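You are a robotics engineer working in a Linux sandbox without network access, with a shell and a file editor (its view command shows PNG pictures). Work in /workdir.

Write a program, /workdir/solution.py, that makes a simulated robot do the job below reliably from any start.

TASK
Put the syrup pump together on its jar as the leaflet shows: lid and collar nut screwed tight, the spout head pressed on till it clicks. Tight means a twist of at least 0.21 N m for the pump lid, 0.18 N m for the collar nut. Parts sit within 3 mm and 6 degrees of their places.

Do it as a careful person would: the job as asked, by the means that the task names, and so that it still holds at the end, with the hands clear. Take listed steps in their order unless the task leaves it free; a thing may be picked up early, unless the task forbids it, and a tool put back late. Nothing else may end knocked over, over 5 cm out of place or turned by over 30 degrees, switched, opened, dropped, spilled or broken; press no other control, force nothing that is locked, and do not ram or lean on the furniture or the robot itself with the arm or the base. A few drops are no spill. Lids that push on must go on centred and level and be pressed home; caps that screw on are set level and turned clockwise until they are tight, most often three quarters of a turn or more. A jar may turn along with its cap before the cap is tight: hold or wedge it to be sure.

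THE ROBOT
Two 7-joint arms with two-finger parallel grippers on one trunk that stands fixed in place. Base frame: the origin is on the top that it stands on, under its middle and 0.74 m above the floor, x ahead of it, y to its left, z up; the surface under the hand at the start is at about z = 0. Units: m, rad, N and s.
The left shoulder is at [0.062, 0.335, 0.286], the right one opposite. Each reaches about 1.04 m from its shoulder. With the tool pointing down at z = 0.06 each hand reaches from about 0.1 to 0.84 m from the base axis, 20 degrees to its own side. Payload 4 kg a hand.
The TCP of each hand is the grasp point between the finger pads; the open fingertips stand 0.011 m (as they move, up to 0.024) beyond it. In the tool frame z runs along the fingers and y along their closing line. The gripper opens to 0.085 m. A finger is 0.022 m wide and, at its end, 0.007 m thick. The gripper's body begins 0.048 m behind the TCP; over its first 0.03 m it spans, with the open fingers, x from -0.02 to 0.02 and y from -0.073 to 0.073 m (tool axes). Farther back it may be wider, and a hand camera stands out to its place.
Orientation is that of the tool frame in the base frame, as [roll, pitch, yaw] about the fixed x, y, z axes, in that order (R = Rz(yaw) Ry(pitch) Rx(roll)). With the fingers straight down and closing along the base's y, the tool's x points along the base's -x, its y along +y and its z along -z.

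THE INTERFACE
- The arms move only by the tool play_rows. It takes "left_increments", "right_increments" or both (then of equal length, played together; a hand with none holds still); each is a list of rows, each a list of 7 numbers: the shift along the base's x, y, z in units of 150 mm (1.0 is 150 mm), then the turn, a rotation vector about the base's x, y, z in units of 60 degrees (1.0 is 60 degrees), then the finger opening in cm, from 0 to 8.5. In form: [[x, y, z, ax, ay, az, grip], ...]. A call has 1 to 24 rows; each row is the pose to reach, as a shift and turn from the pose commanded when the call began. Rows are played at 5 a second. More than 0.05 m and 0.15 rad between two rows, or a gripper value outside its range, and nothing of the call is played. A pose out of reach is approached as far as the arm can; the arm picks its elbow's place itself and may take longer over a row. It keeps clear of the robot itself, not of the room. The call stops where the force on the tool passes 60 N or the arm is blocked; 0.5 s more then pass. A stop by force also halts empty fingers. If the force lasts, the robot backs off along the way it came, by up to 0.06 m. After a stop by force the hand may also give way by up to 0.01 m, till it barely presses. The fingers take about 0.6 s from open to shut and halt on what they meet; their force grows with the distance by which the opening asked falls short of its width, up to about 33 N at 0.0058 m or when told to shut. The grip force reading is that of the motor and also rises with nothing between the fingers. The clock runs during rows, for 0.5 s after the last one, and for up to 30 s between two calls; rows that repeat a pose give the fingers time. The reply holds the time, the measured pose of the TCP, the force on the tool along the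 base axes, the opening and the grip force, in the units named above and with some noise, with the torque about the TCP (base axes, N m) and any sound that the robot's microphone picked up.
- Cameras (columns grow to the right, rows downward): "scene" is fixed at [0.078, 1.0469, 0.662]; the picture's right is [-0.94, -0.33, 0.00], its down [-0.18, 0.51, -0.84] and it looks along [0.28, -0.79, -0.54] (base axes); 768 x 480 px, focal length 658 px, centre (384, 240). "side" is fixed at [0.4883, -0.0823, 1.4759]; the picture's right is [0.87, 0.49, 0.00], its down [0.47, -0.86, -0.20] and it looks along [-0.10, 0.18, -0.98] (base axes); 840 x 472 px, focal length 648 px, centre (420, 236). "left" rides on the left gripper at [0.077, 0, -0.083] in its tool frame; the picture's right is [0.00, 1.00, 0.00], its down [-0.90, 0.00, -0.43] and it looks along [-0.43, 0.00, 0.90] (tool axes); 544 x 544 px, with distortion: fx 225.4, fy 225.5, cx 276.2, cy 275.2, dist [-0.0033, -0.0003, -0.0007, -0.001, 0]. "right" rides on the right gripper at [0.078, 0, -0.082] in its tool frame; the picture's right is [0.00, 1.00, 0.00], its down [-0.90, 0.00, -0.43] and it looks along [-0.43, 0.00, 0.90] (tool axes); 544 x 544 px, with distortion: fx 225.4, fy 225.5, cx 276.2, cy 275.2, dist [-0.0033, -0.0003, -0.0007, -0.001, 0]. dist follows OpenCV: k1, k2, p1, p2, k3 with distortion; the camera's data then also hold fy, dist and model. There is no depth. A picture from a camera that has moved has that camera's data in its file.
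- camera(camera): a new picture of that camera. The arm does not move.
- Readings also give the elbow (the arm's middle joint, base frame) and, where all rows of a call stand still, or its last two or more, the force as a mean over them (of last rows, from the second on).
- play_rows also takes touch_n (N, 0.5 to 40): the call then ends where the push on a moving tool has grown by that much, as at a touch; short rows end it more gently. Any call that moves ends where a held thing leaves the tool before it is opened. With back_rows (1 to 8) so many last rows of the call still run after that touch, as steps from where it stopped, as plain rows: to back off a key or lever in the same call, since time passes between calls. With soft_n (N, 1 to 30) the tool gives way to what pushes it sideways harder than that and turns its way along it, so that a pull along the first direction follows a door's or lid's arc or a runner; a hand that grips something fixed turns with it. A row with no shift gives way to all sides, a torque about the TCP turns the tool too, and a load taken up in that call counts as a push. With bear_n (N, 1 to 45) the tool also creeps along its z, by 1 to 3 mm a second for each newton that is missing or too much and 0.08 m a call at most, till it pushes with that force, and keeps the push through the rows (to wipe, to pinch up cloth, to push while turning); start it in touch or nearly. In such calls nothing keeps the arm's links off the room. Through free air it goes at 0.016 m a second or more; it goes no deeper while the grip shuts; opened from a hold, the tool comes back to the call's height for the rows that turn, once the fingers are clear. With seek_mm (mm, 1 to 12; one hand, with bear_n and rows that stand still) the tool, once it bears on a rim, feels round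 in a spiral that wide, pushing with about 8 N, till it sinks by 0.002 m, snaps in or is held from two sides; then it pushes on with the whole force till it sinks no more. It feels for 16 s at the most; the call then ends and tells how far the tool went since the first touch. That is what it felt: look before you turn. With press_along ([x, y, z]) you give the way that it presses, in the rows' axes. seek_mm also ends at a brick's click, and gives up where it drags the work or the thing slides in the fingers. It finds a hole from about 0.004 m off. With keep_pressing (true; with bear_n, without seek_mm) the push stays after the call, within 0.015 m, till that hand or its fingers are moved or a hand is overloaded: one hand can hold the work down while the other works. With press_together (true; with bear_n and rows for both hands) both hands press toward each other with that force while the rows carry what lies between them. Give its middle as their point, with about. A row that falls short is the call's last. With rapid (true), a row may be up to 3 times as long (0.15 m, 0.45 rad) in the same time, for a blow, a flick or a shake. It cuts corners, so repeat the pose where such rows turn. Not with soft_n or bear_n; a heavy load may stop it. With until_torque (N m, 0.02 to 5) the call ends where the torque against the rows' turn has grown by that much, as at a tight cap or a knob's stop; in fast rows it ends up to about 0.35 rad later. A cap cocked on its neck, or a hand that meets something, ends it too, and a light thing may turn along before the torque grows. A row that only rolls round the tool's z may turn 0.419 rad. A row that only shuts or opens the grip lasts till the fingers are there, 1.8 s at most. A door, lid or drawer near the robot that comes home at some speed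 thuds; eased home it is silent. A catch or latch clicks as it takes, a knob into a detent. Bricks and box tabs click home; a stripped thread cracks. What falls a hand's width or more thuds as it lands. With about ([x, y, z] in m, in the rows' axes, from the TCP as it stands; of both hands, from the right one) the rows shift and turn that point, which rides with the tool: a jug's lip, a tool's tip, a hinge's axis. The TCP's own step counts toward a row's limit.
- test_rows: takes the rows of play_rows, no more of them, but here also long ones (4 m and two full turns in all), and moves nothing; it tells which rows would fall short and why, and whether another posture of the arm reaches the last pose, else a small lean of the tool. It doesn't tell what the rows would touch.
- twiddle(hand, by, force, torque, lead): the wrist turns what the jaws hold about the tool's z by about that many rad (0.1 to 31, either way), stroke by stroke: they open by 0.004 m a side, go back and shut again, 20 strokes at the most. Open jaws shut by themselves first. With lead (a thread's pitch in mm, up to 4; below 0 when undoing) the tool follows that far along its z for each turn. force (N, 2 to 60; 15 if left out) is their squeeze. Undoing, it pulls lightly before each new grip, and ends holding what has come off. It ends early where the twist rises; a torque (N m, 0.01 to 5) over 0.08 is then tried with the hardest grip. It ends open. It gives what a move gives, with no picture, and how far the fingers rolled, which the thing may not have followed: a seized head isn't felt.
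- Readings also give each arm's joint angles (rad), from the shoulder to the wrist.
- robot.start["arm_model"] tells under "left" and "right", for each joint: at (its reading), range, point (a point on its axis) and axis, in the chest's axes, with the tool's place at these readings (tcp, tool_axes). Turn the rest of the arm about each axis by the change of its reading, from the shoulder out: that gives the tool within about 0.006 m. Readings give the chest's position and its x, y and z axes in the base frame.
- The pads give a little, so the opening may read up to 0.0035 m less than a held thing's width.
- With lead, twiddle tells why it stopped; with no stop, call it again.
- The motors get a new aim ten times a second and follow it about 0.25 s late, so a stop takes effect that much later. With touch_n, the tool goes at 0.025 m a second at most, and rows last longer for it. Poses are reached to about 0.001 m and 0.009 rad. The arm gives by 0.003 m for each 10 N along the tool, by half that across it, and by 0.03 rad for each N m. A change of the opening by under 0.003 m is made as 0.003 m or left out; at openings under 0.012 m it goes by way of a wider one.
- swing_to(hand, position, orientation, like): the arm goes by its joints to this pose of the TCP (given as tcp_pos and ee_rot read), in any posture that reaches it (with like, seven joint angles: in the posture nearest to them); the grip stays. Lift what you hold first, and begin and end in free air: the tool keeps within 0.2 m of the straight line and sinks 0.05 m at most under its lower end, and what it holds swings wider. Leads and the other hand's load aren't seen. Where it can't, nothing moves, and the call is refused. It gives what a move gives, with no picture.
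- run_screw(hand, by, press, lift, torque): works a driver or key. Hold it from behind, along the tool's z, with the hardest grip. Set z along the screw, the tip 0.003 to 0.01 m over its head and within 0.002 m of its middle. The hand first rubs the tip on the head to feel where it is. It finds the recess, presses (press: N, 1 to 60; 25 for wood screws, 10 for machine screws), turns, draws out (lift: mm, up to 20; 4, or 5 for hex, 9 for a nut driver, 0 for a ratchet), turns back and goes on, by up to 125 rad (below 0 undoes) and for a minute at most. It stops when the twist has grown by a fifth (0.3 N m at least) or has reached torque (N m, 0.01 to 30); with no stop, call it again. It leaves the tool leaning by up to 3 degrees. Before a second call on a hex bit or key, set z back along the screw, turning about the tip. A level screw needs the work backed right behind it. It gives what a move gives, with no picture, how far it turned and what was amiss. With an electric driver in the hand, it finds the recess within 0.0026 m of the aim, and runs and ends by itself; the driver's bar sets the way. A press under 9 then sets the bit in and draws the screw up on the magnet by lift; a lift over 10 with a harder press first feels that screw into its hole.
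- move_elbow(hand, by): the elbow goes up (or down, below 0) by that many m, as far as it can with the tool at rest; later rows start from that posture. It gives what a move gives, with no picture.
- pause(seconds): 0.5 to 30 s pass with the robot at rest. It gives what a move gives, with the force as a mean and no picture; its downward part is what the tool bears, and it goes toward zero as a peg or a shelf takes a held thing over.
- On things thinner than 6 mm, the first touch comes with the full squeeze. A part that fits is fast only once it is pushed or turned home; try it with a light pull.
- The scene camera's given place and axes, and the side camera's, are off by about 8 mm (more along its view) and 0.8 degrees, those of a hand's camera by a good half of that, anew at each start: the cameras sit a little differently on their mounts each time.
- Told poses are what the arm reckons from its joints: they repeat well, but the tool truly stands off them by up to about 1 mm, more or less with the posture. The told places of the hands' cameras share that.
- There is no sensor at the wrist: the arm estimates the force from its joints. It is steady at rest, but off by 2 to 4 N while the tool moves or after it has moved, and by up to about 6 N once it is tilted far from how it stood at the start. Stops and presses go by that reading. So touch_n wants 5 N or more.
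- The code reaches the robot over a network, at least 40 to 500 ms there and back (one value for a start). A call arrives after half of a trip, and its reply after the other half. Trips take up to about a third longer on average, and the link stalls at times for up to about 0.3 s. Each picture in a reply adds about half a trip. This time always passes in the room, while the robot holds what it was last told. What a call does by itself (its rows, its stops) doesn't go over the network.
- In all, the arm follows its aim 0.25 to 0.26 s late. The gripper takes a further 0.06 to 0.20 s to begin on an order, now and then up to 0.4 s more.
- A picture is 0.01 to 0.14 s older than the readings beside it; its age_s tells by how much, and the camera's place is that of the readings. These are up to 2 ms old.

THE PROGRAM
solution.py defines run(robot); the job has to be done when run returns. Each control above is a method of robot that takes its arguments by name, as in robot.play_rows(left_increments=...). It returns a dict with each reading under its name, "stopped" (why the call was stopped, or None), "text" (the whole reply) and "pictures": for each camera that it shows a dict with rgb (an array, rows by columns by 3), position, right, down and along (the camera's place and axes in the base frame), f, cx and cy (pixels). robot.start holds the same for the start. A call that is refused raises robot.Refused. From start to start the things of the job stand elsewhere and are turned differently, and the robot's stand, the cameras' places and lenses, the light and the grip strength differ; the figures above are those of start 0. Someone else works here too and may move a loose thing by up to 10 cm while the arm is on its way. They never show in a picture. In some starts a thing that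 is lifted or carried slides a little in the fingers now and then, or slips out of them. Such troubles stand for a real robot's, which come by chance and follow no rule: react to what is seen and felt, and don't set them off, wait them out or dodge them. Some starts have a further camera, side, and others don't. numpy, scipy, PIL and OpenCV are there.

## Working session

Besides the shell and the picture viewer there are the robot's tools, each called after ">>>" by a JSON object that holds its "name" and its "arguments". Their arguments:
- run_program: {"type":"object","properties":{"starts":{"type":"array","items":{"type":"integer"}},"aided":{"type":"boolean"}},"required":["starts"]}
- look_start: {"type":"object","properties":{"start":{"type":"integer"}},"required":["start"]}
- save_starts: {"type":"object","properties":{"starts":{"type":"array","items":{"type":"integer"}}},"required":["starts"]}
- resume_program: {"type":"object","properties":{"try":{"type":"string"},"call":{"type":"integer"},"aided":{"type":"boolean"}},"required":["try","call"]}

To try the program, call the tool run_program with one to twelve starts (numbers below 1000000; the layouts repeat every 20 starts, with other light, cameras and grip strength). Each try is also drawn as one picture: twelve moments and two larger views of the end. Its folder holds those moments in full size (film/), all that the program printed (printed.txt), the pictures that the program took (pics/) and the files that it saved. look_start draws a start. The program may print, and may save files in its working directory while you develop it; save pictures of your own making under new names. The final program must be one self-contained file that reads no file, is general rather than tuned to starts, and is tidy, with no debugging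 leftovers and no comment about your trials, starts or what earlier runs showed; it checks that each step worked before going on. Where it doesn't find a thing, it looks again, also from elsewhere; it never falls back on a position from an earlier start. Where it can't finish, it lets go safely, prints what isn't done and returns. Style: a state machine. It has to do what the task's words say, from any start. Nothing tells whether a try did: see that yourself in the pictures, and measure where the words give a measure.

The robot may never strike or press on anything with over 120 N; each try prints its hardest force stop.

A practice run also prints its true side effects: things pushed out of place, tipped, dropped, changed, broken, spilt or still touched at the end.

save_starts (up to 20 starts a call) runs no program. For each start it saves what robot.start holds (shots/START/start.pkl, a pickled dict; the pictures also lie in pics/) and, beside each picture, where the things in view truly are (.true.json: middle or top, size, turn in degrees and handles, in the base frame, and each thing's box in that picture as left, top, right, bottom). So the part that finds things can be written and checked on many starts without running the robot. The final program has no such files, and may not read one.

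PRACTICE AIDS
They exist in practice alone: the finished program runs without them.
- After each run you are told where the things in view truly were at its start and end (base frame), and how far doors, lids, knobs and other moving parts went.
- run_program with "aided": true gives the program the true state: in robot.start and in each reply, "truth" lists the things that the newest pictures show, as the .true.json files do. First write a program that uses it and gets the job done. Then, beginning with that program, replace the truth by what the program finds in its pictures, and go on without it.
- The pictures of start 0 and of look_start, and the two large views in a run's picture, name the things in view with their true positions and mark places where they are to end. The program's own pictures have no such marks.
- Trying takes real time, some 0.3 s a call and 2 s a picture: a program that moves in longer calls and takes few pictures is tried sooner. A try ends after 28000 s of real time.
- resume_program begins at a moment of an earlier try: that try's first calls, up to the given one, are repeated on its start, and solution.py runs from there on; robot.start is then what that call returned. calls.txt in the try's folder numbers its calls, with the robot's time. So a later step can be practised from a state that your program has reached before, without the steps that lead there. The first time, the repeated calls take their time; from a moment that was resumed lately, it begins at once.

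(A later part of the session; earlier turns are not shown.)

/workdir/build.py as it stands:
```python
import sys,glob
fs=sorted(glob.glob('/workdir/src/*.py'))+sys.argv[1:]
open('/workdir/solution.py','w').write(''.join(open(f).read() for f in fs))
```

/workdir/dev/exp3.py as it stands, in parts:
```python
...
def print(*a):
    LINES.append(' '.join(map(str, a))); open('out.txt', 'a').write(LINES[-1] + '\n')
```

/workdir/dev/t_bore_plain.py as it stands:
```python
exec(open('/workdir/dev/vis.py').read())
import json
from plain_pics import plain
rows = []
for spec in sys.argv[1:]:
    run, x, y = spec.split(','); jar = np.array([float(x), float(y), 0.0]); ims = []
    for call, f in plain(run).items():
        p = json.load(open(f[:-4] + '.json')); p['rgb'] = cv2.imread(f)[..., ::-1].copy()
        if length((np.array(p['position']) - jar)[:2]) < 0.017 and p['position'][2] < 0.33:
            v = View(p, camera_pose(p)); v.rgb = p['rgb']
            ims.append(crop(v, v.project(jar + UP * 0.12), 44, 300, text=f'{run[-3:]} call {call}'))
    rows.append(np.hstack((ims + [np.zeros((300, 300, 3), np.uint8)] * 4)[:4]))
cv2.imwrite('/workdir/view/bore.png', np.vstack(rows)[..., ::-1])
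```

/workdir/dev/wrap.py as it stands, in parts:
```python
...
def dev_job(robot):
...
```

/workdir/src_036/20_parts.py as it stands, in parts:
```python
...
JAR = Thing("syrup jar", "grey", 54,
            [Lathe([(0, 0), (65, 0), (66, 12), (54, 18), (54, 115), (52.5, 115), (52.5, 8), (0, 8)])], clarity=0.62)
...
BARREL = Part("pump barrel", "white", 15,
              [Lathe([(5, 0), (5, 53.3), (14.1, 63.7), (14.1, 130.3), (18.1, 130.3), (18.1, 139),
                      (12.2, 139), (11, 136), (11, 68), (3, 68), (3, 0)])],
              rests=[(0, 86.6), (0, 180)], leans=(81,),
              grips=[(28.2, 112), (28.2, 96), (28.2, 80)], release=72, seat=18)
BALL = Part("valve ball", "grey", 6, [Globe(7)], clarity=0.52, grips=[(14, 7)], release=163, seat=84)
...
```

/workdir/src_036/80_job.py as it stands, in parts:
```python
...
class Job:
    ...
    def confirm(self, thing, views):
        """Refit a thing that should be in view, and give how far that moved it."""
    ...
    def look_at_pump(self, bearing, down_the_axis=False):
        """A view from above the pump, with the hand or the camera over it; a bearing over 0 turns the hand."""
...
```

>>> {"name": "run_program", "arguments": {"starts": [232,233,234,235,236,237,238,239,240,241,242,243]}}

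```text
start 232: the program ran to its end; ended at 592 s after 333 calls; force stops 0; side effects: none; picture: runs/046_start232/film.png
truly, at the start (base frame, m): syrup jar middle [0.448, -0.124, 0.058], turned 80.0 degrees; pump barrel middle [0.257, -0.122, 0.016], turned -2.0 degrees; valve ball middle [0.247, -0.03, 0.015], turned 36.0 degrees; pump spring middle [0.392, 0.19, 0.023], turned -53.0 degrees; pump plunger middle [0.225, -0.08, 0.054], turned -144.0 degrees; guide bush middle [0.621, -0.039, 0.013], turned -103.0 degrees; portion ring middle [0.517, 0.127, 0.008], turned 164.0 degrees; pump lid middle [0.736, -0.102, 0.022], turned 69.0 degrees; collar nut middle [0.421, 0.04, 0.014], turned -56.0 degrees; spout head middle [0.549, 0.219, 0.013], turned 13.0 degrees; leaflet middle [0.623, -0.339, 0.133], turned -177.0 degrees; drain rack middle [0.245, -0.065, 0.027], turned -144.0 degrees
truly, at the end (base frame, m): syrup jar middle [0.448, -0.123, 0.058], turned 80.0 degrees; pump barrel middle [0.448, -0.123, 0.088], turned 49.0 degrees; pump spring middle [0.449, -0.122, 0.109], turned -15.0 degrees; pump plunger middle [0.449, -0.123, 0.177], turned -150.0 degrees; guide bush middle [0.449, -0.123, 0.162], turned -132.0 degrees; portion ring middle [0.449, -0.123, 0.182], turned 164.0 degrees; pump lid middle [0.448, -0.123, 0.127], turned -124.0 degrees; collar nut middle [0.448, -0.123, 0.15], turned -72.0 degrees; spout head middle [0.454, -0.091, 0.223], turned 80.0 degrees
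the pump is put together

start 233: the program ran to its end; ended at 670 s after 376 calls; force stops 0; side effects: none; picture: runs/046_start233/film.png
truly, at the start (base frame, m): syrup jar middle [0.531, 0.027, 0.058], turned 167.0 degrees; pump barrel middle [0.376, -0.184, 0.014], turned -140.0 degrees; valve ball middle [0.24, -0.05, 0.007], turned 110.0 degrees; pump spring middle [0.317, 0.079, 0.023], turned -89.0 degrees; pump plunger middle [0.176, -0.153, 0.054], turned -170.0 degrees; guide bush middle [0.442, -0.187, 0.013], turned -39.0 degrees; portion ring middle [0.37, 0.022, 0.008], turned -17.0 degrees; pump lid middle [0.745, -0.063, 0.022], turned 95.0 degrees; collar nut middle [0.474, -0.106, 0.014], turned -17.0 degrees; spout head middle [0.674, 0.14, 0.013], turned -97.0 degrees; drain rack middle [0.201, -0.149, 0.027], turned -170.0 degrees; leaflet middle [0.758, -0.333, 0.133], turned 178.0 degrees
truly, at the end (base frame, m): syrup jar middle [0.531, 0.026, 0.058], turned 167.0 degrees; pump barrel middle [0.532, 0.027, 0.088], turned -120.0 degrees; pump spring middle [0.532, 0.026, 0.109], turned -47.0 degrees; pump plunger middle [0.532, 0.027, 0.177], turned 133.0 degrees; guide bush middle [0.532, 0.027, 0.162], turned -68.0 degrees; portion ring middle [0.532, 0.027, 0.182], turned 31.0 degrees; pump lid middle [0.531, 0.026, 0.127], turned -86.0 degrees; collar nut middle [0.531, 0.026, 0.15], turned -47.0 degrees; spout head middle [0.5, 0.033, 0.223], turned 169.0 degrees
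approach: the spout head is not where it was
the pump is put together

start 234: the program ran to its end; ended at 568 s after 318 calls; force stops 0; side effects: none; picture: runs/046_start234/film.png
truly, at the start (base frame, m): syrup jar middle [0.171, 0.081, 0.058], turned 98.0 degrees; pump barrel middle [0.482, -0.011, 0.014], turned -170.0 degrees; valve ball middle [0.192, -0.025, 0.007], turned -128.0 degrees; pump spring middle [0.201, -0.107, 0.023], turned -161.0 degrees; pump plunger middle [0.451, -0.096, 0.054], turned -57.0 degrees; guide bush middle [0.273, -0.215, 0.013], turned 63.0 degrees; portion ring middle [0.44, -0.241, 0.008], turned 176.0 degrees; pump lid middle [0.337, 0.393, 0.022], turned 157.0 degrees; collar nut middle [0.205, 0.235, 0.014], turned 26.0 degrees; spout head middle [0.295, 0.18, 0.013], turned 101.0 degrees; leaflet middle [0.636, 0.44, 0.133], turned -92.0 degrees; drain rack middle [0.438, -0.074, 0.027], turned -57.0 degrees
truly, at the end (base frame, m): syrup jar middle [0.173, 0.078, 0.058], turned 97.0 degrees; pump barrel middle [0.172, 0.077, 0.088], turned -82.0 degrees; valve ball middle [0.172, 0.077, 0.091], turned 105.0 degrees; pump spring middle [0.173, 0.077, 0.109], turned -139.0 degrees; pump plunger middle [0.172, 0.077, 0.177], turned -25.0 degrees; guide bush middle [0.173, 0.077, 0.162], turned 69.0 degrees; portion ring middle [0.172, 0.077, 0.182], turned 116.0 degrees; pump lid middle [0.173, 0.078, 0.127], turned -68.0 degrees; collar nut middle [0.173, 0.078, 0.15], turned 32.0 degrees; spout head middle [0.169, 0.109, 0.224], turned 96.0 degrees
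the pump is put together

start 235: the program ran to its end; ended at 695 s after 353 calls; force stops 0; side effects: none; picture: runs/046_start235/film.png
truly, at the start (base frame, m): syrup jar middle [0.265, 0.141, 0.058], turned 114.0 degrees; pump barrel middle [0.275, -0.241, 0.014], turned -91.0 degrees; valve ball middle [0.239, -0.18, 0.007], turned 149.0 degrees; pump spring middle [0.254, 0.005, 0.023], turned 11.0 degrees; pump plunger middle [0.347, -0.146, 0.054], turned -91.0 degrees; guide bush middle [0.425, 0.015, 0.013], turned 78.0 degrees; portion ring middle [0.21, -0.059, 0.008], turned -70.0 degrees; pump lid middle [0.319, 0.35, 0.022], turned -107.0 degrees; collar nut middle [0.114, 0.129, 0.014], turned 116.0 degrees; spout head middle [0.177, 0.345, 0.013], turned 32.0 degrees; leaflet middle [0.546, 0.346, 0.133], turned -87.0 degrees; drain rack middle [0.348, -0.121, 0.027], turned -91.0 degrees
truly, at the end (base frame, m): syrup jar middle [0.264, 0.14, 0.058], turned 114.0 degrees; pump barrel middle [0.264, 0.139, 0.088], turned -150.0 degrees; valve ball middle [0.264, 0.139, 0.091], turned -159.0 degrees; pump spring middle [0.264, 0.14, 0.109], turned 60.0 degrees; pump plunger middle [0.264, 0.14, 0.177], turned -47.0 degrees; guide bush middle [0.264, 0.14, 0.162], turned 106.0 degrees; portion ring middle [0.263, 0.14, 0.182], turned -5.0 degrees; pump lid middle [0.264, 0.14, 0.127], turned 79.0 degrees; collar nut middle [0.264, 0.14, 0.15], turned 91.0 degrees; spout head middle [0.25, 0.169, 0.223], turned 115.0 degrees
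the pump is put together

start 236: the program ran to its end; ended at 723 s after 380 calls; force stops 0; side effects: none; picture: runs/046_start236/film.png
truly, at the start (base frame, m): syrup jar middle [0.371, 0.016, 0.058], turned -86.0 degrees; pump barrel middle [0.473, -0.094, 0.014], turned -161.0 degrees; valve ball middle [0.368, -0.153, 0.007], turned 32.0 degrees; pump spring middle [0.203, -0.202, 0.023], turned 77.0 degrees; pump plunger middle [0.419, -0.251, 0.054], turned -86.0 degrees; guide bush middle [0.176, 0.05, 0.013], turned 151.0 degrees; portion ring middle [0.503, -0.01, 0.008], turned -14.0 degrees; pump lid middle [0.335, 0.231, 0.022], turned 112.0 degrees; collar nut middle [0.227, -0.083, 0.014], turned 43.0 degrees; spout head middle [0.195, 0.419, 0.013], turned 76.0 degrees; drain rack middle [0.417, -0.226, 0.027], turned -86.0 degrees; leaflet middle [0.64, 0.304, 0.133], turned -86.0 degrees
truly, at the end (base frame, m): syrup jar middle [0.372, 0.016, 0.058], turned -86.0 degrees; pump barrel middle [0.371, 0.015, 0.088], turned -52.0 degrees; pump spring middle [0.372, 0.015, 0.109], turned 34.0 degrees; pump plunger middle [0.371, 0.015, 0.177], turned -75.0 degrees; guide bush middle [0.371, 0.016, 0.162], turned -165.0 degrees; portion ring middle [0.371, 0.015, 0.182], turned 16.0 degrees; pump lid middle [0.372, 0.016, 0.127], turned -47.0 degrees; collar nut middle [0.372, 0.016, 0.15], turned 65.0 degrees; spout head middle [0.373, -0.017, 0.223], turned -86.0 degrees
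approach: the pump lid is not where it was
the pump is put together

start 237: the program ran to its end; ended at 650 s after 350 calls; force stops 0; side effects: none; picture: runs/046_start237/film.png
truly, at the start (base frame, m): syrup jar middle [0.471, 0.139, 0.058], turned 170.0 degrees; pump barrel middle [0.327, 0.178, 0.014], turned -39.0 degrees; valve ball middle [0.473, -0.045, 0.007], turned 117.0 degrees; pump spring middle [0.153, -0.007, 0.023], turned -78.0 degrees; pump plunger middle [0.366, -0.094, 0.054], turned -92.0 degrees; guide bush middle [0.169, -0.082, 0.013], turned -132.0 degrees; portion ring middle [0.226, -0.177, 0.008], turned -40.0 degrees; pump lid middle [0.397, 0.359, 0.022], turned -95.0 degrees; collar nut middle [0.278, 0.318, 0.014], turned 55.0 degrees; spout head middle [0.091, 0.442, 0.013], turned 165.0 degrees; drain rack middle [0.367, -0.069, 0.027], turned -92.0 degrees; leaflet middle [0.615, 0.512, 0.133], turned -92.0 degrees
truly, at the end (base frame, m): syrup jar middle [0.471, 0.14, 0.058], turned 170.0 degrees; pump barrel middle [0.471, 0.139, 0.088], turned -46.0 degrees; pump plunger middle [0.471, 0.139, 0.177], turned -32.0 degrees; guide bush middle [0.471, 0.139, 0.162], turned -74.0 degrees; portion ring middle [0.472, 0.139, 0.182], turned 49.0 degrees; pump lid middle [0.471, 0.14, 0.127], turned 85.0 degrees; collar nut middle [0.471, 0.14, 0.15], turned 80.0 degrees; spout head middle [0.439, 0.145, 0.223], turned 171.0 degrees
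the pump is put together

start 238: the program ran to its end; ended at 885 s after 428 calls; force stops 0; side effects: none; picture: runs/046_start238/film.png
truly, at the start (base frame, m): syrup jar middle [0.373, 0.254, 0.058], turned -96.0 degrees; pump barrel middle [0.3, 0.072, 0.014], turned 151.0 degrees; valve ball middle [0.207, 0.108, 0.007], turned -166.0 degrees; pump spring middle [0.47, -0.113, 0.023], turned 27.0 degrees; pump plunger middle [0.276, -0.156, 0.054], turned -97.0 degrees; guide bush middle [0.414, -0.015, 0.013], turned 87.0 degrees; portion ring middle [0.217, 0.076, 0.008], turned -14.0 degrees; pump lid middle [0.367, 0.44, 0.022], turned 94.0 degrees; collar nut middle [0.176, 0.009, 0.014], turned -116.0 degrees; spout head middle [0.19, 0.355, 0.013], turned 30.0 degrees; leaflet middle [0.609, 0.334, 0.133], turned -103.0 degrees; drain rack middle [0.279, -0.131, 0.027], turned -97.0 degrees
truly, at the end (base frame, m): syrup jar middle [0.373, 0.254, 0.058], turned -96.0 degrees; pump barrel middle [0.372, 0.254, 0.088], turned 148.0 degrees; pump spring middle [0.373, 0.254, 0.109], turned 115.0 degrees; pump plunger middle [0.372, 0.254, 0.177], turned -2.0 degrees; guide bush middle [0.372, 0.254, 0.162], turned 87.0 degrees; portion ring middle [0.372, 0.254, 0.182], turned -15.0 degrees; pump lid middle [0.373, 0.254, 0.127], turned -136.0 degrees; collar nut middle [0.373, 0.254, 0.15], turned -137.0 degrees; spout head middle [0.368, 0.222, 0.224], turned -96.0 degrees; leaflet middle [0.609, 0.334, 0.133], turned -103.0 degrees
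approach: the pump lid is not where it was
lift: a move ended early: stopped in row 1 (left hand): the held thing left the tool; the commanded pose is now the measured one
the pump is put together

start 239: the program ran to its end; ended at 582 s after 327 calls; force stops 0; side effects: none; picture: runs/046_start239/film.png
truly, at the start (base frame, m): syrup jar middle [0.291, 0.055, 0.058], turned 89.0 degrees; pump barrel middle [0.388, -0.062, 0.016], turned 171.0 degrees; valve ball middle [0.381, 0.043, 0.007], turned -34.0 degrees; pump spring middle [0.187, -0.032, 0.023], turned -119.0 degrees; pump plunger middle [0.35, -0.24, 0.054], turned -90.0 degrees; guide bush middle [0.135, -0.164, 0.013], turned 151.0 degrees; portion ring middle [0.547, -0.103, 0.008], turned -63.0 degrees; pump lid middle [0.293, 0.239, 0.022], turned 72.0 degrees; collar nut middle [0.133, 0.062, 0.014], turned 140.0 degrees; spout head middle [0.028, 0.222, 0.013], turned -149.0 degrees; drain rack middle [0.35, -0.215, 0.027], turned -90.0 degrees; leaflet middle [0.576, 0.237, 0.133], turned -80.0 degrees
truly, at the end (base frame, m): syrup jar middle [0.291, 0.055, 0.058], turned 89.0 degrees; pump barrel middle [0.291, 0.055, 0.088], turned 110.0 degrees; valve ball middle [0.291, 0.055, 0.091], turned -10.0 degrees; pump spring middle [0.292, 0.055, 0.109], turned -105.0 degrees; pump plunger middle [0.29, 0.055, 0.177], turned -90.0 degrees; guide bush middle [0.29, 0.055, 0.162], turned 92.0 degrees; portion ring middle [0.291, 0.056, 0.182], turned -107.0 degrees; pump lid middle [0.291, 0.055, 0.127], turned -96.0 degrees; collar nut middle [0.291, 0.055, 0.15], turned -162.0 degrees; spout head middle [0.291, 0.087, 0.224], turned 89.0 degrees
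the pump is put together

start 240: the program ran to its end; ended at 612 s after 334 calls; force stops 0; side effects: none; picture: runs/046_start240/film.png
truly, at the start (base frame, m): syrup jar middle [0.421, 0.135, 0.058], turned -1.0 degrees; pump barrel middle [0.252, -0.164, 0.022], turned 13.0 degrees; valve ball middle [0.213, 0.24, 0.007], turned -9.0 degrees; pump spring middle [0.541, -0.06, 0.023], turned -37.0 degrees; pump plunger middle [0.301, -0.089, 0.054], turned -106.0 degrees; guide bush middle [0.357, 0.237, 0.013], turned 88.0 degrees; portion ring middle [0.303, 0.306, 0.008], turned -176.0 degrees; pump lid middle [0.446, 0.49, 0.022], turned -153.0 degrees; collar nut middle [0.231, 0.319, 0.014], turned -176.0 degrees; spout head middle [0.175, 0.153, 0.013], turned -60.0 degrees; drain rack middle [0.308, -0.065, 0.027], turned -106.0 degrees; leaflet middle [0.645, 0.49, 0.133], turned -91.0 degrees
truly, at the end (base frame, m): syrup jar middle [0.422, 0.135, 0.058], turned -1.0 degrees; pump barrel middle [0.422, 0.136, 0.088], turned -125.0 degrees; valve ball middle [0.422, 0.136, 0.091], turned 57.0 degrees; pump spring middle [0.422, 0.135, 0.109], turned -64.0 degrees; pump plunger middle [0.422, 0.135, 0.177], turned -44.0 degrees; guide bush middle [0.422, 0.135, 0.162], turned 58.0 degrees; portion ring middle [0.422, 0.135, 0.182], turned -146.0 degrees; pump lid middle [0.422, 0.135, 0.127], turned -87.0 degrees; collar nut middle [0.422, 0.135, 0.15], turned -148.0 degrees; spout head middle [0.454, 0.135, 0.224], turned -1.0 degrees
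the pump is put together

start 241: the program ran to its end; ended at 613 s after 347 calls; force stops 0; side effects: none; picture: runs/046_start241/film.png
truly, at the start (base frame, m): syrup jar middle [0.413, 0.131, 0.058], turned -116.0 degrees; pump barrel middle [0.251, -0.233, 0.016], turned 153.0 degrees; valve ball middle [0.172, 0.053, 0.007], turned 145.0 degrees; pump spring middle [0.269, 0.054, 0.023], turned -42.0 degrees; pump plunger middle [0.255, -0.145, 0.054], turned 155.0 degrees; guide bush middle [0.116, -0.2, 0.013], turned -56.0 degrees; portion ring middle [0.296, 0.003, 0.008], turned -2.0 degrees; pump lid middle [0.619, 0.045, 0.022], turned -53.0 degrees; collar nut middle [0.681, -0.132, 0.014], turned 79.0 degrees; spout head middle [0.799, 0.02, 0.013], turned 101.0 degrees; drain rack middle [0.277, -0.156, 0.027], turned 155.0 degrees; leaflet middle [0.665, -0.336, 0.133], turned 172.0 degrees
truly, at the end (base frame, m): syrup jar middle [0.415, 0.13, 0.058], turned -117.0 degrees; pump barrel middle [0.415, 0.13, 0.088], turned -171.0 degrees; pump spring middle [0.415, 0.13, 0.109], turned -41.0 degrees; pump plunger middle [0.415, 0.131, 0.177], turned 91.0 degrees; guide bush middle [0.415, 0.131, 0.162], turned -177.0 degrees; portion ring middle [0.415, 0.13, 0.182], turned -1.0 degrees; pump lid middle [0.415, 0.13, 0.127], turned 107.0 degrees; collar nut middle [0.415, 0.13, 0.15], turned 138.0 degrees; spout head middle [0.401, 0.102, 0.224], turned -115.0 degrees
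the pump is put together

start 242: the program ran to its end; ended at 741 s after 332 calls; force stops 0; side effects: none; picture: runs/046_start242/film.png
truly, at the start (base frame, m): syrup jar middle [0.484, 0.009, 0.058], turned -173.0 degrees; pump barrel middle [0.374, -0.157, 0.014], turned 127.0 degrees; valve ball middle [0.589, -0.192, 0.007], turned -43.0 degrees; pump spring middle [0.42, -0.2, 0.023], turned 19.0 degrees; pump plunger middle [0.216, -0.148, 0.054], turned -172.0 degrees; guide bush middle [0.081, 0.048, 0.013], turned 157.0 degrees; portion ring middle [0.308, -0.01, 0.008], turned 70.0 degrees; pump lid middle [0.725, -0.113, 0.022], turned -83.0 degrees; collar nut middle [0.593, 0.133, 0.014], turned -168.0 degrees; spout head middle [0.756, 0.004, 0.013], turned 1.0 degrees; leaflet middle [0.761, -0.334, 0.133], turned -176.0 degrees; drain rack middle [0.241, -0.144, 0.027], turned -172.0 degrees
truly, at the end (base frame, m): syrup jar middle [0.483, 0.011, 0.058], turned -172.0 degrees; pump barrel middle [0.483, 0.011, 0.088], turned 60.0 degrees; valve ball middle [0.483, 0.011, 0.092], turned -136.0 degrees; pump spring middle [0.484, 0.011, 0.109], turned 7.0 degrees; pump plunger middle [0.483, 0.011, 0.177], turned -121.0 degrees; guide bush middle [0.483, 0.011, 0.162], turned -171.0 degrees; portion ring middle [0.483, 0.01, 0.182], turned 26.0 degrees; pump lid middle [0.483, 0.011, 0.127], turned 124.0 degrees; collar nut middle [0.483, 0.011, 0.15], turned 160.0 degrees; spout head middle [0.452, 0.006, 0.224], turned -172.0 degrees
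the pump is put together

start 243: the program ran to its end; ended at 545 s after 280 calls; force stops 0; side effects: none; picture: runs/046_start243/film.png
truly, at the start (base frame, m): syrup jar middle [0.49, -0.107, 0.058], turned 8.0 degrees; pump barrel middle [0.174, -0.17, 0.014], turned -80.0 degrees; valve ball middle [0.056, -0.125, 0.007], turned -21.0 degrees; pump spring middle [0.48, 0.006, 0.023], turned -69.0 degrees; pump plunger middle [0.171, -0.016, 0.054], turned 160.0 degrees; guide bush middle [0.472, 0.126, 0.013], turned 81.0 degrees; portion ring middle [0.33, 0.127, 0.008], turned 128.0 degrees; pump lid middle [0.7, -0.103, 0.022], turned 31.0 degrees; collar nut middle [0.589, 0.195, 0.014], turned 30.0 degrees; spout head middle [0.83, -0.029, 0.013], turned -75.0 degrees; drain rack middle [0.195, -0.024, 0.027], turned 160.0 degrees
truly, at the end (base frame, m): syrup jar middle [0.49, -0.107, 0.058], turned 8.0 degrees; pump barrel middle [0.49, -0.106, 0.088], turned -18.0 degrees; valve ball middle [0.49, -0.106, 0.092], turned 49.0 degrees; pump spring middle [0.48, 0.006, 0.023], turned -69.0 degrees; pump plunger middle [0.171, -0.016, 0.054], turned 160.0 degrees; guide bush middle [0.472, 0.126, 0.013], turned 81.0 degrees; portion ring middle [0.33, 0.127, 0.008], turned 128.0 degrees; pump lid middle [0.49, -0.107, 0.127], turned -124.0 degrees; collar nut middle [0.589, 0.195, 0.014], turned 30.0 degrees; spout head middle [0.83, -0.029, 0.013], turned -75.0 degrees
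check: the valve ball is not in the barrel
not done: valve ball, pump spring, pump plunger, guide bush, collar nut, portion ring, spout head
```

```bash
cd /workdir && export OMP_NUM_THREADS=1; python3 dev/t_bore_plain.py 046_start243,0.49,-0.107 046_start238,0.373,0.254 046_start237,0.471,0.14; grep -n "def bore_contrast" -A10 src/60_finding.py; grep -h "bore " runs/0*/out.txt | grep -v check | awk '{print $2}' | sort -n | tr '\n' ' ' | cut -c1-2500
```

```text
192:def bore_contrast(view, jar):
193-    """How much lighter the middle of the barrel's floor is than its rim, seen straight down the bore.
194-
195-    The floor is dark; the ball lights up its middle, and the spring then its rim too.
196-    """
197-    offsets = 0.0007 * (np.array(list(np.ndindex(5, 5))) - 2) @ LEVEL
198-    rings = [transform(jar, offsets[:, None] + circle(*ring, 24)[0]) for ring in ((0.0053, 0.091), (0.0092, 0.088))]
199-    middle, rim = np.median(look_up(view.shades()[..., 2], view.project(np.array(rings))), axis=2)
200-    return (middle - rim)[np.argmin(rim)]
201-
202-
0.08 0.12 0.13 0.13 0.13 0.14 0.15 0.16 0.16 0.16 0.17 0.17 0.18 0.18 0.18 0.18 0.19 0.19 0.19 0.20 0.20 0.20 0.20 0.20 0.21 0.22 0.22 0.22 0.22 0.23 0.23 0.23 0.23 0.23 0.23 0.23 0.23 0.23 0.24 0.24 0.24 0.24 0.24 0.24 0.24 0.24 0.25 0.25 0.25 0.25 0.26 0.26 0.26 0.26 0.26 0.26 0.27 0.27 0.27 0.27 0.27 0.27 0.27 0.27 0.28 0.28 0.28 0.29 0.29 0.29 0.29 0.29 0.30 0.30 0.30 0.31 0.31 0.32 0.32 0.33 0.33 0.33 0.34 0.35 0.37 0.41 0.49 0.50 0.51 0.51 0.52 0.58 0.60 0.66 0.67 0.68 0.68 0.69 0.70 0.71 0.71 0.77 0.78 0.78 0.78 0.80 0.82 0.82 0.86 0.87 0.87 0.96 0.98 1.02 1.03 1.05 1.05 1.06 1.06 1.06 1.07 1.07 1.08 1.08 1.08 1.09 1.09 1.09 1.10 1.12 1.12 1.12 1.13 1.13 1.18 1.18 1.20 1.22 1.22 1.23 1.26 1.27 1.28 1.28 1.28 1.32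 1.32 1.32 1.36 1.37 1.41 1.42 1.43 1.43 1.44 1.46 1.46 1.49 1.55 1.56 1.58 1.58 1.59 1.62 1.62 1.62 1.63 1.63 1.64 1.68 1.69 1.70 1.70 1.70 1.70 1.71 1.73 1.73 1.75 1.75 1.77 1.83 1.88 1.91 
```

View /workdir/view/bore.png

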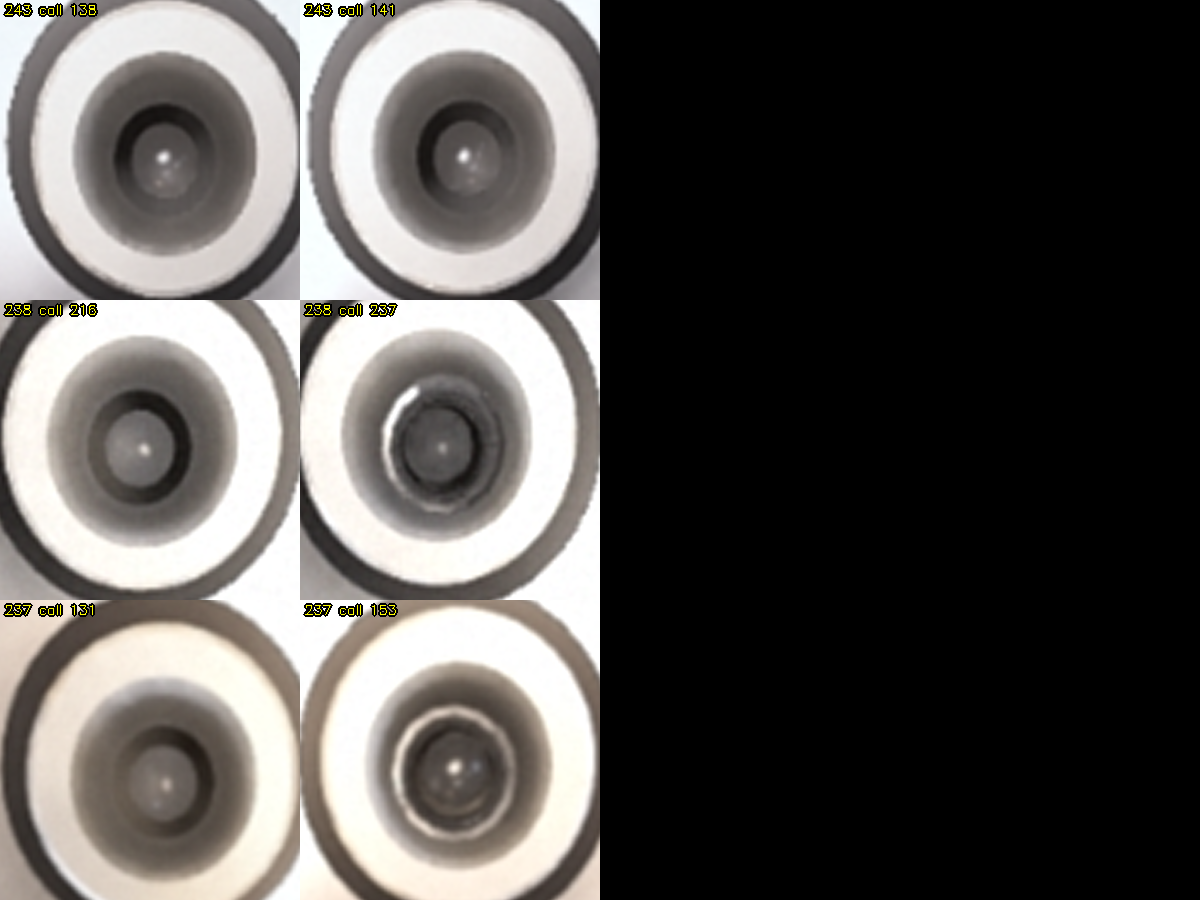

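>>> {"name": "save_starts", "arguments": {"starts": [243]}}

```text
shots/243: start.pkl, pics/000_scene.true.json, pics/000_right.true.json, pics/000_left.true.json, pics/000_side.true.json
```

```bash
cd /workdir && cat > dev/bore_try.py <<'E'

def run(robot):
    job = dev_job(robot); data = []
    def collect(kind):
        for arm in job.rig.arms:
            job.watcher = arm
            for bearing in (0, np.pi):
                try:
                    v = job.look_at_pump(bearing, down_the_axis=True); job.confirm(JAR, [v])
                except Setback:
                    continue
                v.maps = {}; d = dict(v.__dict__); d['tones'] = d['tones'].astype(np.float16); d['free'] = None
                data.append(dict(kind=kind, arm=arm.name, view=d, jar=job.world.poses[JAR]))
    inner = job.passed
    def passed():
        if job.part is BARREL: collect('empty')
        return inner()
    def check_bore():
        collect('ball' if job.part is BALL else 'spring')
        return inner() if job.part is BALL else None
    job.passed, job.check_bore = passed, check_bore
    try: job.run()
    except Exception: print(traceback.format_exc()[-600:])
    pickle.dump(data, open('bore.pkl', 'wb')); print(len(data))
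E
python3 build.py dev/common.py dev/wrap.py dev/bore_try.py; df -h /workdir | tail -1
```

```text
/dev/vda        252G  9.3G   72G  12% /
```

>>> {"name": "run_program", "arguments": {"starts": [243,203,217,196,3,219,237,322,344,366], "aided": true}}

```text
start 243: the program ran to its end; ended at 361 s after 202 calls; force stops 0; side effects: none; picture: runs/048_start243/film.png
truly, at the start (base frame, m): syrup jar middle [0.49, -0.107, 0.058], turned 8.0 degrees; pump barrel middle [0.174, -0.17, 0.014], turned -80.0 degrees; valve ball middle [0.056, -0.125, 0.007], turned -21.0 degrees; pump spring middle [0.48, 0.006, 0.023], turned -69.0 degrees; pump plunger middle [0.171, -0.016, 0.054], turned 160.0 degrees; guide bush middle [0.472, 0.126, 0.013], turned 81.0 degrees; portion ring middle [0.33, 0.127, 0.008], turned 128.0 degrees; pump lid middle [0.7, -0.103, 0.022], turned 31.0 degrees; collar nut middle [0.589, 0.195, 0.014], turned 30.0 degrees; spout head middle [0.83, -0.029, 0.013], turned -75.0 degrees; drain rack middle [0.195, -0.024, 0.027], turned 160.0 degrees
truly, at the end (base frame, m): syrup jar middle [0.49, -0.107, 0.058], turned 8.0 degrees; pump barrel middle [0.49, -0.106, 0.088], turned -27.0 degrees; valve ball middle [0.49, -0.106, 0.092], turned 25.0 degrees; pump spring middle [0.49, -0.105, 0.109], turned -77.0 degrees; pump plunger middle [0.171, -0.016, 0.054], turned 160.0 degrees; guide bush middle [0.472, 0.126, 0.013], turned 81.0 degrees; portion ring middle [0.33, 0.127, 0.008], turned 128.0 degrees; pump lid middle [0.49, -0.107, 0.127], turned -119.0 degrees; collar nut middle [0.589, 0.195, 0.014], turned 30.0 degrees; spout head middle [0.83, -0.029, 0.013], turned -75.0 degrees; leaflet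 middle [0.796, -0.325, 0.133], turned 177.0 degrees; drain rack middle [0.195, -0.024, 0.027], turned 160.0 degrees
12

start 203: the program ran to its end; ended at 387 s after 206 calls; force stops 0; side effects: none; picture: runs/048_start203/film.png
truly, at the start (base frame, m): syrup jar middle [0.49, -0.107, 0.058], turned 8.0 degrees; pump barrel middle [0.174, -0.17, 0.014], turned -80.0 degrees; pump spring middle [0.48, 0.006, 0.023], turned -69.0 degrees; pump plunger middle [0.171, -0.016, 0.054], turned 160.0 degrees; guide bush middle [0.472, 0.126, 0.013], turned 81.0 degrees; portion ring middle [0.33, 0.127, 0.008], turned 128.0 degrees; pump lid middle [0.7, -0.103, 0.022], turned 31.0 degrees; collar nut middle [0.589, 0.195, 0.014], turned 30.0 degrees; spout head middle [0.83, -0.029, 0.013], turned -75.0 degrees
truly, at the end (base frame, m): syrup jar middle [0.49, -0.107, 0.058], turned 8.0 degrees; pump barrel middle [0.49, -0.106, 0.088], turned -1.0 degrees; valve ball middle [0.49, -0.106, 0.091], turned 154.0 degrees; pump spring middle [0.491, -0.106, 0.109], turned -86.0 degrees; pump plunger middle [0.171, -0.016, 0.054], turned 160.0 degrees; guide bush middle [0.472, 0.126, 0.013], turned 81.0 degrees; portion ring middle [0.33, 0.127, 0.008], turned 128.0 degrees; pump lid middle [0.49, -0.107, 0.127], turned -125.0 degrees; collar nut middle [0.589, 0.195, 0.014], turned 30.0 degrees; spout head middle [0.83, -0.029, 0.013], turned -75.0 degrees; leaflet middle [0.796, -0.325, 0.133], turned 177.0 degrees; drain rack middle [0.195, -0.024, 0.027], turned 160.0 degrees
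12

start 217: the program ran to its end; ended at 371 s after 182 calls; force stops 0; side effects: none; picture: runs/048_start217/film.png
truly, at the start (base frame, m): syrup jar middle [0.471, 0.139, 0.058], turned 170.0 degrees; pump barrel middle [0.327, 0.178, 0.014], turned -39.0 degrees; valve ball middle [0.473, -0.045, 0.007], turned 117.0 degrees; pump spring middle [0.153, -0.007, 0.023], turned -78.0 degrees; pump plunger middle [0.366, -0.095, 0.054], turned -92.0 degrees; guide bush middle [0.168, -0.082, 0.013], turned -132.0 degrees; portion ring middle [0.226, -0.177, 0.008], turned -40.0 degrees; pump lid middle [0.397, 0.358, 0.022], turned -95.0 degrees; collar nut middle [0.278, 0.318, 0.014], turned 55.0 degrees; spout head middle [0.092, 0.442, 0.013], turned 165.0 degrees; drain rack middle [0.367, -0.07, 0.027], turned -92.0 degrees; leaflet middle [0.615, 0.511, 0.133], turned -92.0 degrees
truly, at the end (base frame, m): syrup jar middle [0.471, 0.139, 0.058], turned 170.0 degrees; pump barrel middle [0.471, 0.139, 0.088], turned -38.0 degrees; valve ball middle [0.471, 0.139, 0.091], turned 148.0 degrees; pump spring middle [0.472, 0.14, 0.109], turned -72.0 degrees; pump plunger middle [0.366, -0.095, 0.054], turned -92.0 degrees; guide bush middle [0.168, -0.082, 0.013], turned -132.0 degrees; portion ring middle [0.226, -0.177, 0.008], turned -40.0 degrees; pump lid middle [0.471, 0.139, 0.127], turned 85.0 degrees; collar nut middle [0.278, 0.318, 0.014], turned 55.0 degrees; spout head middle [0.092, 0.442, 0.013], turned 165.0 degrees; drain rack middle [0.367, -0.07, 0.027], turned -92.0 degrees; leaflet middle [0.615, 0.511, 0.133], turned -92.0 degrees
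12

start 196: the program ran to its end; ended at 362 s after 185 calls; force stops 0; side effects: none; picture: runs/048_start196/film.png
truly, at the start (base frame, m): syrup jar middle [0.371, 0.016, 0.058], turned -86.0 degrees; pump barrel middle [0.473, -0.094, 0.014], turned -161.0 degrees; valve ball middle [0.368, -0.153, 0.007], turned 32.0 degrees; pump spring middle [0.203, -0.202, 0.023], turned 77.0 degrees; pump plunger middle [0.419, -0.251, 0.054], turned -86.0 degrees; guide bush middle [0.176, 0.05, 0.013], turned 151.0 degrees; portion ring middle [0.503, -0.01, 0.008], turned -14.0 degrees; pump lid middle [0.335, 0.231, 0.022], turned 112.0 degrees; collar nut middle [0.227, -0.083, 0.014], turned 43.0 degrees; spout head middle [0.195, 0.419, 0.013], turned 76.0 degrees; drain rack middle [0.417, -0.226, 0.027], turned -86.0 degrees; leaflet middle [0.64, 0.304, 0.133], turned -86.0 degrees
truly, at the end (base frame, m): syrup jar middle [0.37, 0.017, 0.058], turned -86.0 degrees; pump barrel middle [0.371, 0.016, 0.088], turned 177.0 degrees; valve ball middle [0.371, 0.016, 0.092], turned 147.0 degrees; pump spring middle [0.372, 0.017, 0.109], turned 35.0 degrees; pump plunger middle [0.419, -0.251, 0.054], turned -86.0 degrees; guide bush middle [0.176, 0.05, 0.013], turned 151.0 degrees; portion ring middle [0.503, -0.01, 0.008], turned -14.0 degrees; pump lid middle [0.37, 0.017, 0.127], turned -86.0 degrees; collar nut middle [0.227, -0.083, 0.014], turned 43.0 degrees; spout head middle [0.195, 0.419, 0.013], turned 76.0 degrees; drain rack middle [0.417, -0.226, 0.027], turned -86.0 degrees; leaflet middle [0.64, 0.304, 0.133], turned -86.0 degrees
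10

start 3: the program ran to its end; ended at 378 s after 188 calls; force stops 0; side effects: none; picture: runs/048_start3/film.png
truly, at the start (base frame, m): syrup jar middle [0.49, -0.107, 0.058], turned 8.0 degrees; pump barrel middle [0.174, -0.17, 0.014], turned -80.0 degrees; valve ball middle [0.056, -0.125, 0.007], turned -21.0 degrees; pump spring middle [0.48, 0.006, 0.023], turned -69.0 degrees; pump plunger middle [0.171, -0.016, 0.054], turned 160.0 degrees; guide bush middle [0.472, 0.126, 0.013], turned 81.0 degrees; portion ring middle [0.33, 0.127, 0.008], turned 128.0 degrees; pump lid middle [0.7, -0.103, 0.022], turned 31.0 degrees; collar nut middle [0.589, 0.195, 0.014], turned 30.0 degrees; spout head middle [0.83, -0.029, 0.013], turned -75.0 degrees; drain rack middle [0.195, -0.024, 0.027], turned 160.0 degrees
truly, at the end (base frame, m): syrup jar middle [0.49, -0.107, 0.058], turned 8.0 degrees; pump barrel middle [0.49, -0.106, 0.088], turned -33.0 degrees; valve ball middle [0.49, -0.106, 0.092], turned -25.0 degrees; pump spring middle [0.489, -0.106, 0.109], turned -99.0 degrees; pump plunger middle [0.171, -0.016, 0.054], turned 160.0 degrees; guide bush middle [0.472, 0.126, 0.013], turned 81.0 degrees; portion ring middle [0.33, 0.127, 0.008], turned 128.0 degrees; pump lid middle [0.49, -0.107, 0.127], turned -124.0 degrees; collar nut middle [0.589, 0.195, 0.014], turned 30.0 degrees; spout head middle [0.83, -0.029, 0.013], turned -75.0 degrees; leaflet middle [0.796, -0.325, 0.133], turned 177.0 degrees; drain rack middle [0.195, -0.024, 0.027], turned 160.0 degrees
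12

start 219: the program ran to its end; ended at 366 s after 188 calls; force stops 0; side effects: none; picture: runs/048_start219/film.png
truly, at the start (base frame, m): syrup jar middle [0.291, 0.055, 0.058], turned 89.0 degrees; pump barrel middle [0.388, -0.062, 0.016], turned 171.0 degrees; valve ball middle [0.381, 0.043, 0.007], turned -34.0 degrees; pump spring middle [0.187, -0.032, 0.023], turned -119.0 degrees; pump plunger middle [0.35, -0.24, 0.054], turned -90.0 degrees; guide bush middle [0.135, -0.164, 0.013], turned 151.0 degrees; portion ring middle [0.547, -0.103, 0.008], turned -63.0 degrees; pump lid middle [0.293, 0.239, 0.022], turned 72.0 degrees; collar nut middle [0.133, 0.062, 0.014], turned 140.0 degrees; spout head middle [0.028, 0.222, 0.013], turned -149.0 degrees; leaflet middle [0.576, 0.237, 0.133], turned -80.0 degrees; drain rack middle [0.35, -0.215, 0.027], turned -90.0 degrees
truly, at the end (base frame, m): syrup jar middle [0.291, 0.055, 0.058], turned 89.0 degrees; pump barrel middle [0.291, 0.055, 0.088], turned 118.0 degrees; valve ball middle [0.291, 0.055, 0.092], turned -5.0 degrees; pump spring middle [0.291, 0.055, 0.109], turned -120.0 degrees; pump plunger middle [0.35, -0.24, 0.054], turned -90.0 degrees; guide bush middle [0.135, -0.164, 0.013], turned 151.0 degrees; portion ring middle [0.547, -0.103, 0.008], turned -63.0 degrees; pump lid middle [0.291, 0.055, 0.127], turned -98.0 degrees; collar nut middle [0.133, 0.062, 0.014], turned 140.0 degrees; spout head middle [0.028, 0.222, 0.013], turned -149.0 degrees; drain rack middle [0.35, -0.215, 0.027], turned -90.0 degrees; leaflet middle [0.576, 0.237, 0.133], turned -80.0 degrees
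12

start 237: the program ran to its end; ended at 359 s after 187 calls; force stops 0; side effects: none; picture: runs/048_start237/film.png
truly, at the start (base frame, m): syrup jar middle [0.471, 0.139, 0.058], turned 170.0 degrees; pump barrel middle [0.327, 0.178, 0.014], turned -39.0 degrees; valve ball middle [0.473, -0.045, 0.007], turned 117.0 degrees; pump spring middle [0.153, -0.007, 0.023], turned -78.0 degrees; pump plunger middle [0.366, -0.094, 0.054], turned -92.0 degrees; guide bush middle [0.169, -0.082, 0.013], turned -132.0 degrees; portion ring middle [0.226, -0.177, 0.008], turned -40.0 degrees; pump lid middle [0.397, 0.359, 0.022], turned -95.0 degrees; collar nut middle [0.278, 0.318, 0.014], turned 55.0 degrees; spout head middle [0.091, 0.442, 0.013], turned 165.0 degrees; drain rack middle [0.367, -0.069, 0.027], turned -92.0 degrees; leaflet middle [0.615, 0.512, 0.133], turned -92.0 degrees
truly, at the end (base frame, m): syrup jar middle [0.471, 0.14, 0.058], turned 171.0 degrees; pump barrel middle [0.471, 0.139, 0.088], turned -34.0 degrees; valve ball middle [0.471, 0.139, 0.091], turned 124.0 degrees; pump spring middle [0.47, 0.138, 0.109], turned -56.0 degrees; pump plunger middle [0.366, -0.094, 0.054], turned -92.0 degrees; guide bush middle [0.169, -0.082, 0.013], turned -132.0 degrees; portion ring middle [0.226, -0.177, 0.008], turned -40.0 degrees; pump lid middle [0.471, 0.14, 0.127], turned 93.0 degrees; collar nut middle [0.278, 0.318, 0.014], turned 55.0 degrees; spout head middle [0.091, 0.442, 0.013], turned 165.0 degrees; drain rack middle [0.367, -0.069, 0.027], turned -92.0 degrees; leaflet middle [0.615, 0.512, 0.133], turned -92.0 degrees
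12

start 322: the program ran to its end; ended at 416 s after 210 calls; force stops 0; side effects: none; picture: runs/048_start322/film.png
truly, at the start (base frame, m): syrup jar middle [0.484, 0.009, 0.058], turned -173.0 degrees; pump barrel middle [0.374, -0.157, 0.014], turned 127.0 degrees; valve ball middle [0.589, -0.192, 0.007], turned -43.0 degrees; pump spring middle [0.42, -0.2, 0.023], turned 19.0 degrees; pump plunger middle [0.216, -0.148, 0.054], turned -172.0 degrees; guide bush middle [0.081, 0.048, 0.013], turned 157.0 degrees; portion ring middle [0.308, -0.01, 0.008], turned 70.0 degrees; pump lid middle [0.725, -0.113, 0.022], turned -83.0 degrees; collar nut middle [0.593, 0.133, 0.014], turned -168.0 degrees; spout head middle [0.756, 0.004, 0.013], turned 1.0 degrees; leaflet middle [0.761, -0.334, 0.133], turned -176.0 degrees; drain rack middle [0.241, -0.144, 0.027], turned -172.0 degrees
truly, at the end (base frame, m): syrup jar middle [0.484, 0.009, 0.058], turned -173.0 degrees; pump barrel middle [0.374, -0.157, 0.014], turned 127.0 degrees; valve ball middle [0.589, -0.192, 0.007], turned -43.0 degrees; pump spring middle [0.42, -0.2, 0.023], turned 19.0 degrees; pump plunger middle [0.216, -0.148, 0.054], turned -172.0 degrees; guide bush middle [0.081, 0.048, 0.013], turned 157.0 degrees; portion ring middle [0.308, -0.01, 0.008], turned 70.0 degrees; pump lid middle [0.495, 0.015, 0.133], turned -81.0 degrees; collar nut middle [0.593, 0.133, 0.014], turned -168.0 degrees; spout head middle [0.756, 0.004, 0.013], turned 1.0 degrees
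check: the syrup jar is not where it was
approach: the syrup jar is not where it was
not done: pump lid, pump barrel, valve ball, pump spring, pump plunger, guide bush, collar nut, portion ring, spout head
0

start 344: the program ran to its end; ended at 378 s after 207 calls; force stops 0; side effects: none; picture: runs/048_start344/film.png
truly, at the start (base frame, m): syrup jar middle [0.174, -0.012, 0.058], turned 79.0 degrees; pump barrel middle [0.293, -0.306, 0.014], turned -89.0 degrees; valve ball middle [0.215, -0.289, 0.007], turned 9.0 degrees; pump spring middle [0.252, -0.205, 0.023], turned -66.0 degrees; pump plunger middle [0.349, -0.206, 0.054], turned -93.0 degrees; guide bush middle [0.523, -0.121, 0.013], turned 121.0 degrees; portion ring middle [0.17, -0.171, 0.008], turned -82.0 degrees; pump lid middle [0.162, 0.194, 0.022], turned 85.0 degrees; collar nut middle [0.236, 0.385, 0.014], turned -131.0 degrees; spout head middle [0.413, 0.063, 0.013], turned -138.0 degrees; drain rack middle [0.351, -0.181, 0.027], turned -93.0 degrees; leaflet middle [0.461, 0.402, 0.133], turned -79.0 degrees
truly, at the end (base frame, m): syrup jar middle [0.174, -0.012, 0.058], turned 79.0 degrees; pump barrel middle [0.174, -0.012, 0.088], turned -109.0 degrees; valve ball middle [0.174, -0.012, 0.091], turned 67.0 degrees; pump spring middle [0.175, -0.012, 0.109], turned -82.0 degrees; pump plunger middle [0.349, -0.206, 0.054], turned -93.0 degrees; guide bush middle [0.523, -0.121, 0.013], turned 121.0 degrees; portion ring middle [0.17, -0.171, 0.008], turned -82.0 degrees; pump lid middle [0.174, -0.012, 0.127], turned -61.0 degrees; collar nut middle [0.236, 0.385, 0.014], turned -131.0 degrees; spout head middle [0.413, 0.063, 0.013],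 turned -138.0 degrees; drain rack middle [0.351, -0.181, 0.027], turned -93.0 degrees; leaflet middle [0.461, 0.402, 0.133], turned -79.0 degrees
12

start 366: the program ran to its end; ended at 373 s after 190 calls; force stops 0; side effects: none; picture: runs/048_start366/film.png
truly, at the start (base frame, m): syrup jar middle [0.373, 0.082, 0.058], turned -80.0 degrees; pump barrel middle [0.434, -0.133, 0.016], turned -27.0 degrees; valve ball middle [0.431, -0.383, 0.007], turned 87.0 degrees; pump spring middle [0.489, -0.291, 0.023], turned 59.0 degrees; pump plunger middle [0.371, -0.211, 0.054], turned -91.0 degrees; guide bush middle [0.218, -0.306, 0.013], turned -83.0 degrees; portion ring middle [0.442, -0.273, 0.008], turned -125.0 degrees; pump lid middle [0.374, 0.303, 0.022], turned -87.0 degrees; collar nut middle [0.192, 0.177, 0.014], turned 124.0 degrees; spout head middle [0.194, 0.043, 0.013], turned -132.0 degrees; leaflet middle [0.629, 0.252, 0.133], turned -94.0 degrees; drain rack middle [0.372, -0.186, 0.027], turned -91.0 degrees
truly, at the end (base frame, m): syrup jar middle [0.374, 0.081, 0.058], turned -80.0 degrees; pump barrel middle [0.374, 0.081, 0.088], turned 74.0 degrees; valve ball middle [0.374, 0.081, 0.091], turned -4.0 degrees; pump spring middle [0.374, 0.082, 0.109], turned 146.0 degrees; pump plunger middle [0.371, -0.211, 0.054], turned -91.0 degrees; guide bush middle [0.218, -0.306, 0.013], turned -83.0 degrees; portion ring middle [0.442, -0.273, 0.008], turned -125.0 degrees; pump lid middle [0.374, 0.081, 0.127], turned 93.0 degrees; collar nut middle [0.192, 0.177, 0.014], turned 124.0 degrees; spout head middle [0.194, 0.043, 0.013], turned -132.0 degrees; leaflet middle [0.629, 0.252, 0.133], turned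 -94.0 degrees; drain rack middle [0.372, -0.186, 0.027], turned -91.0 degrees
12
```

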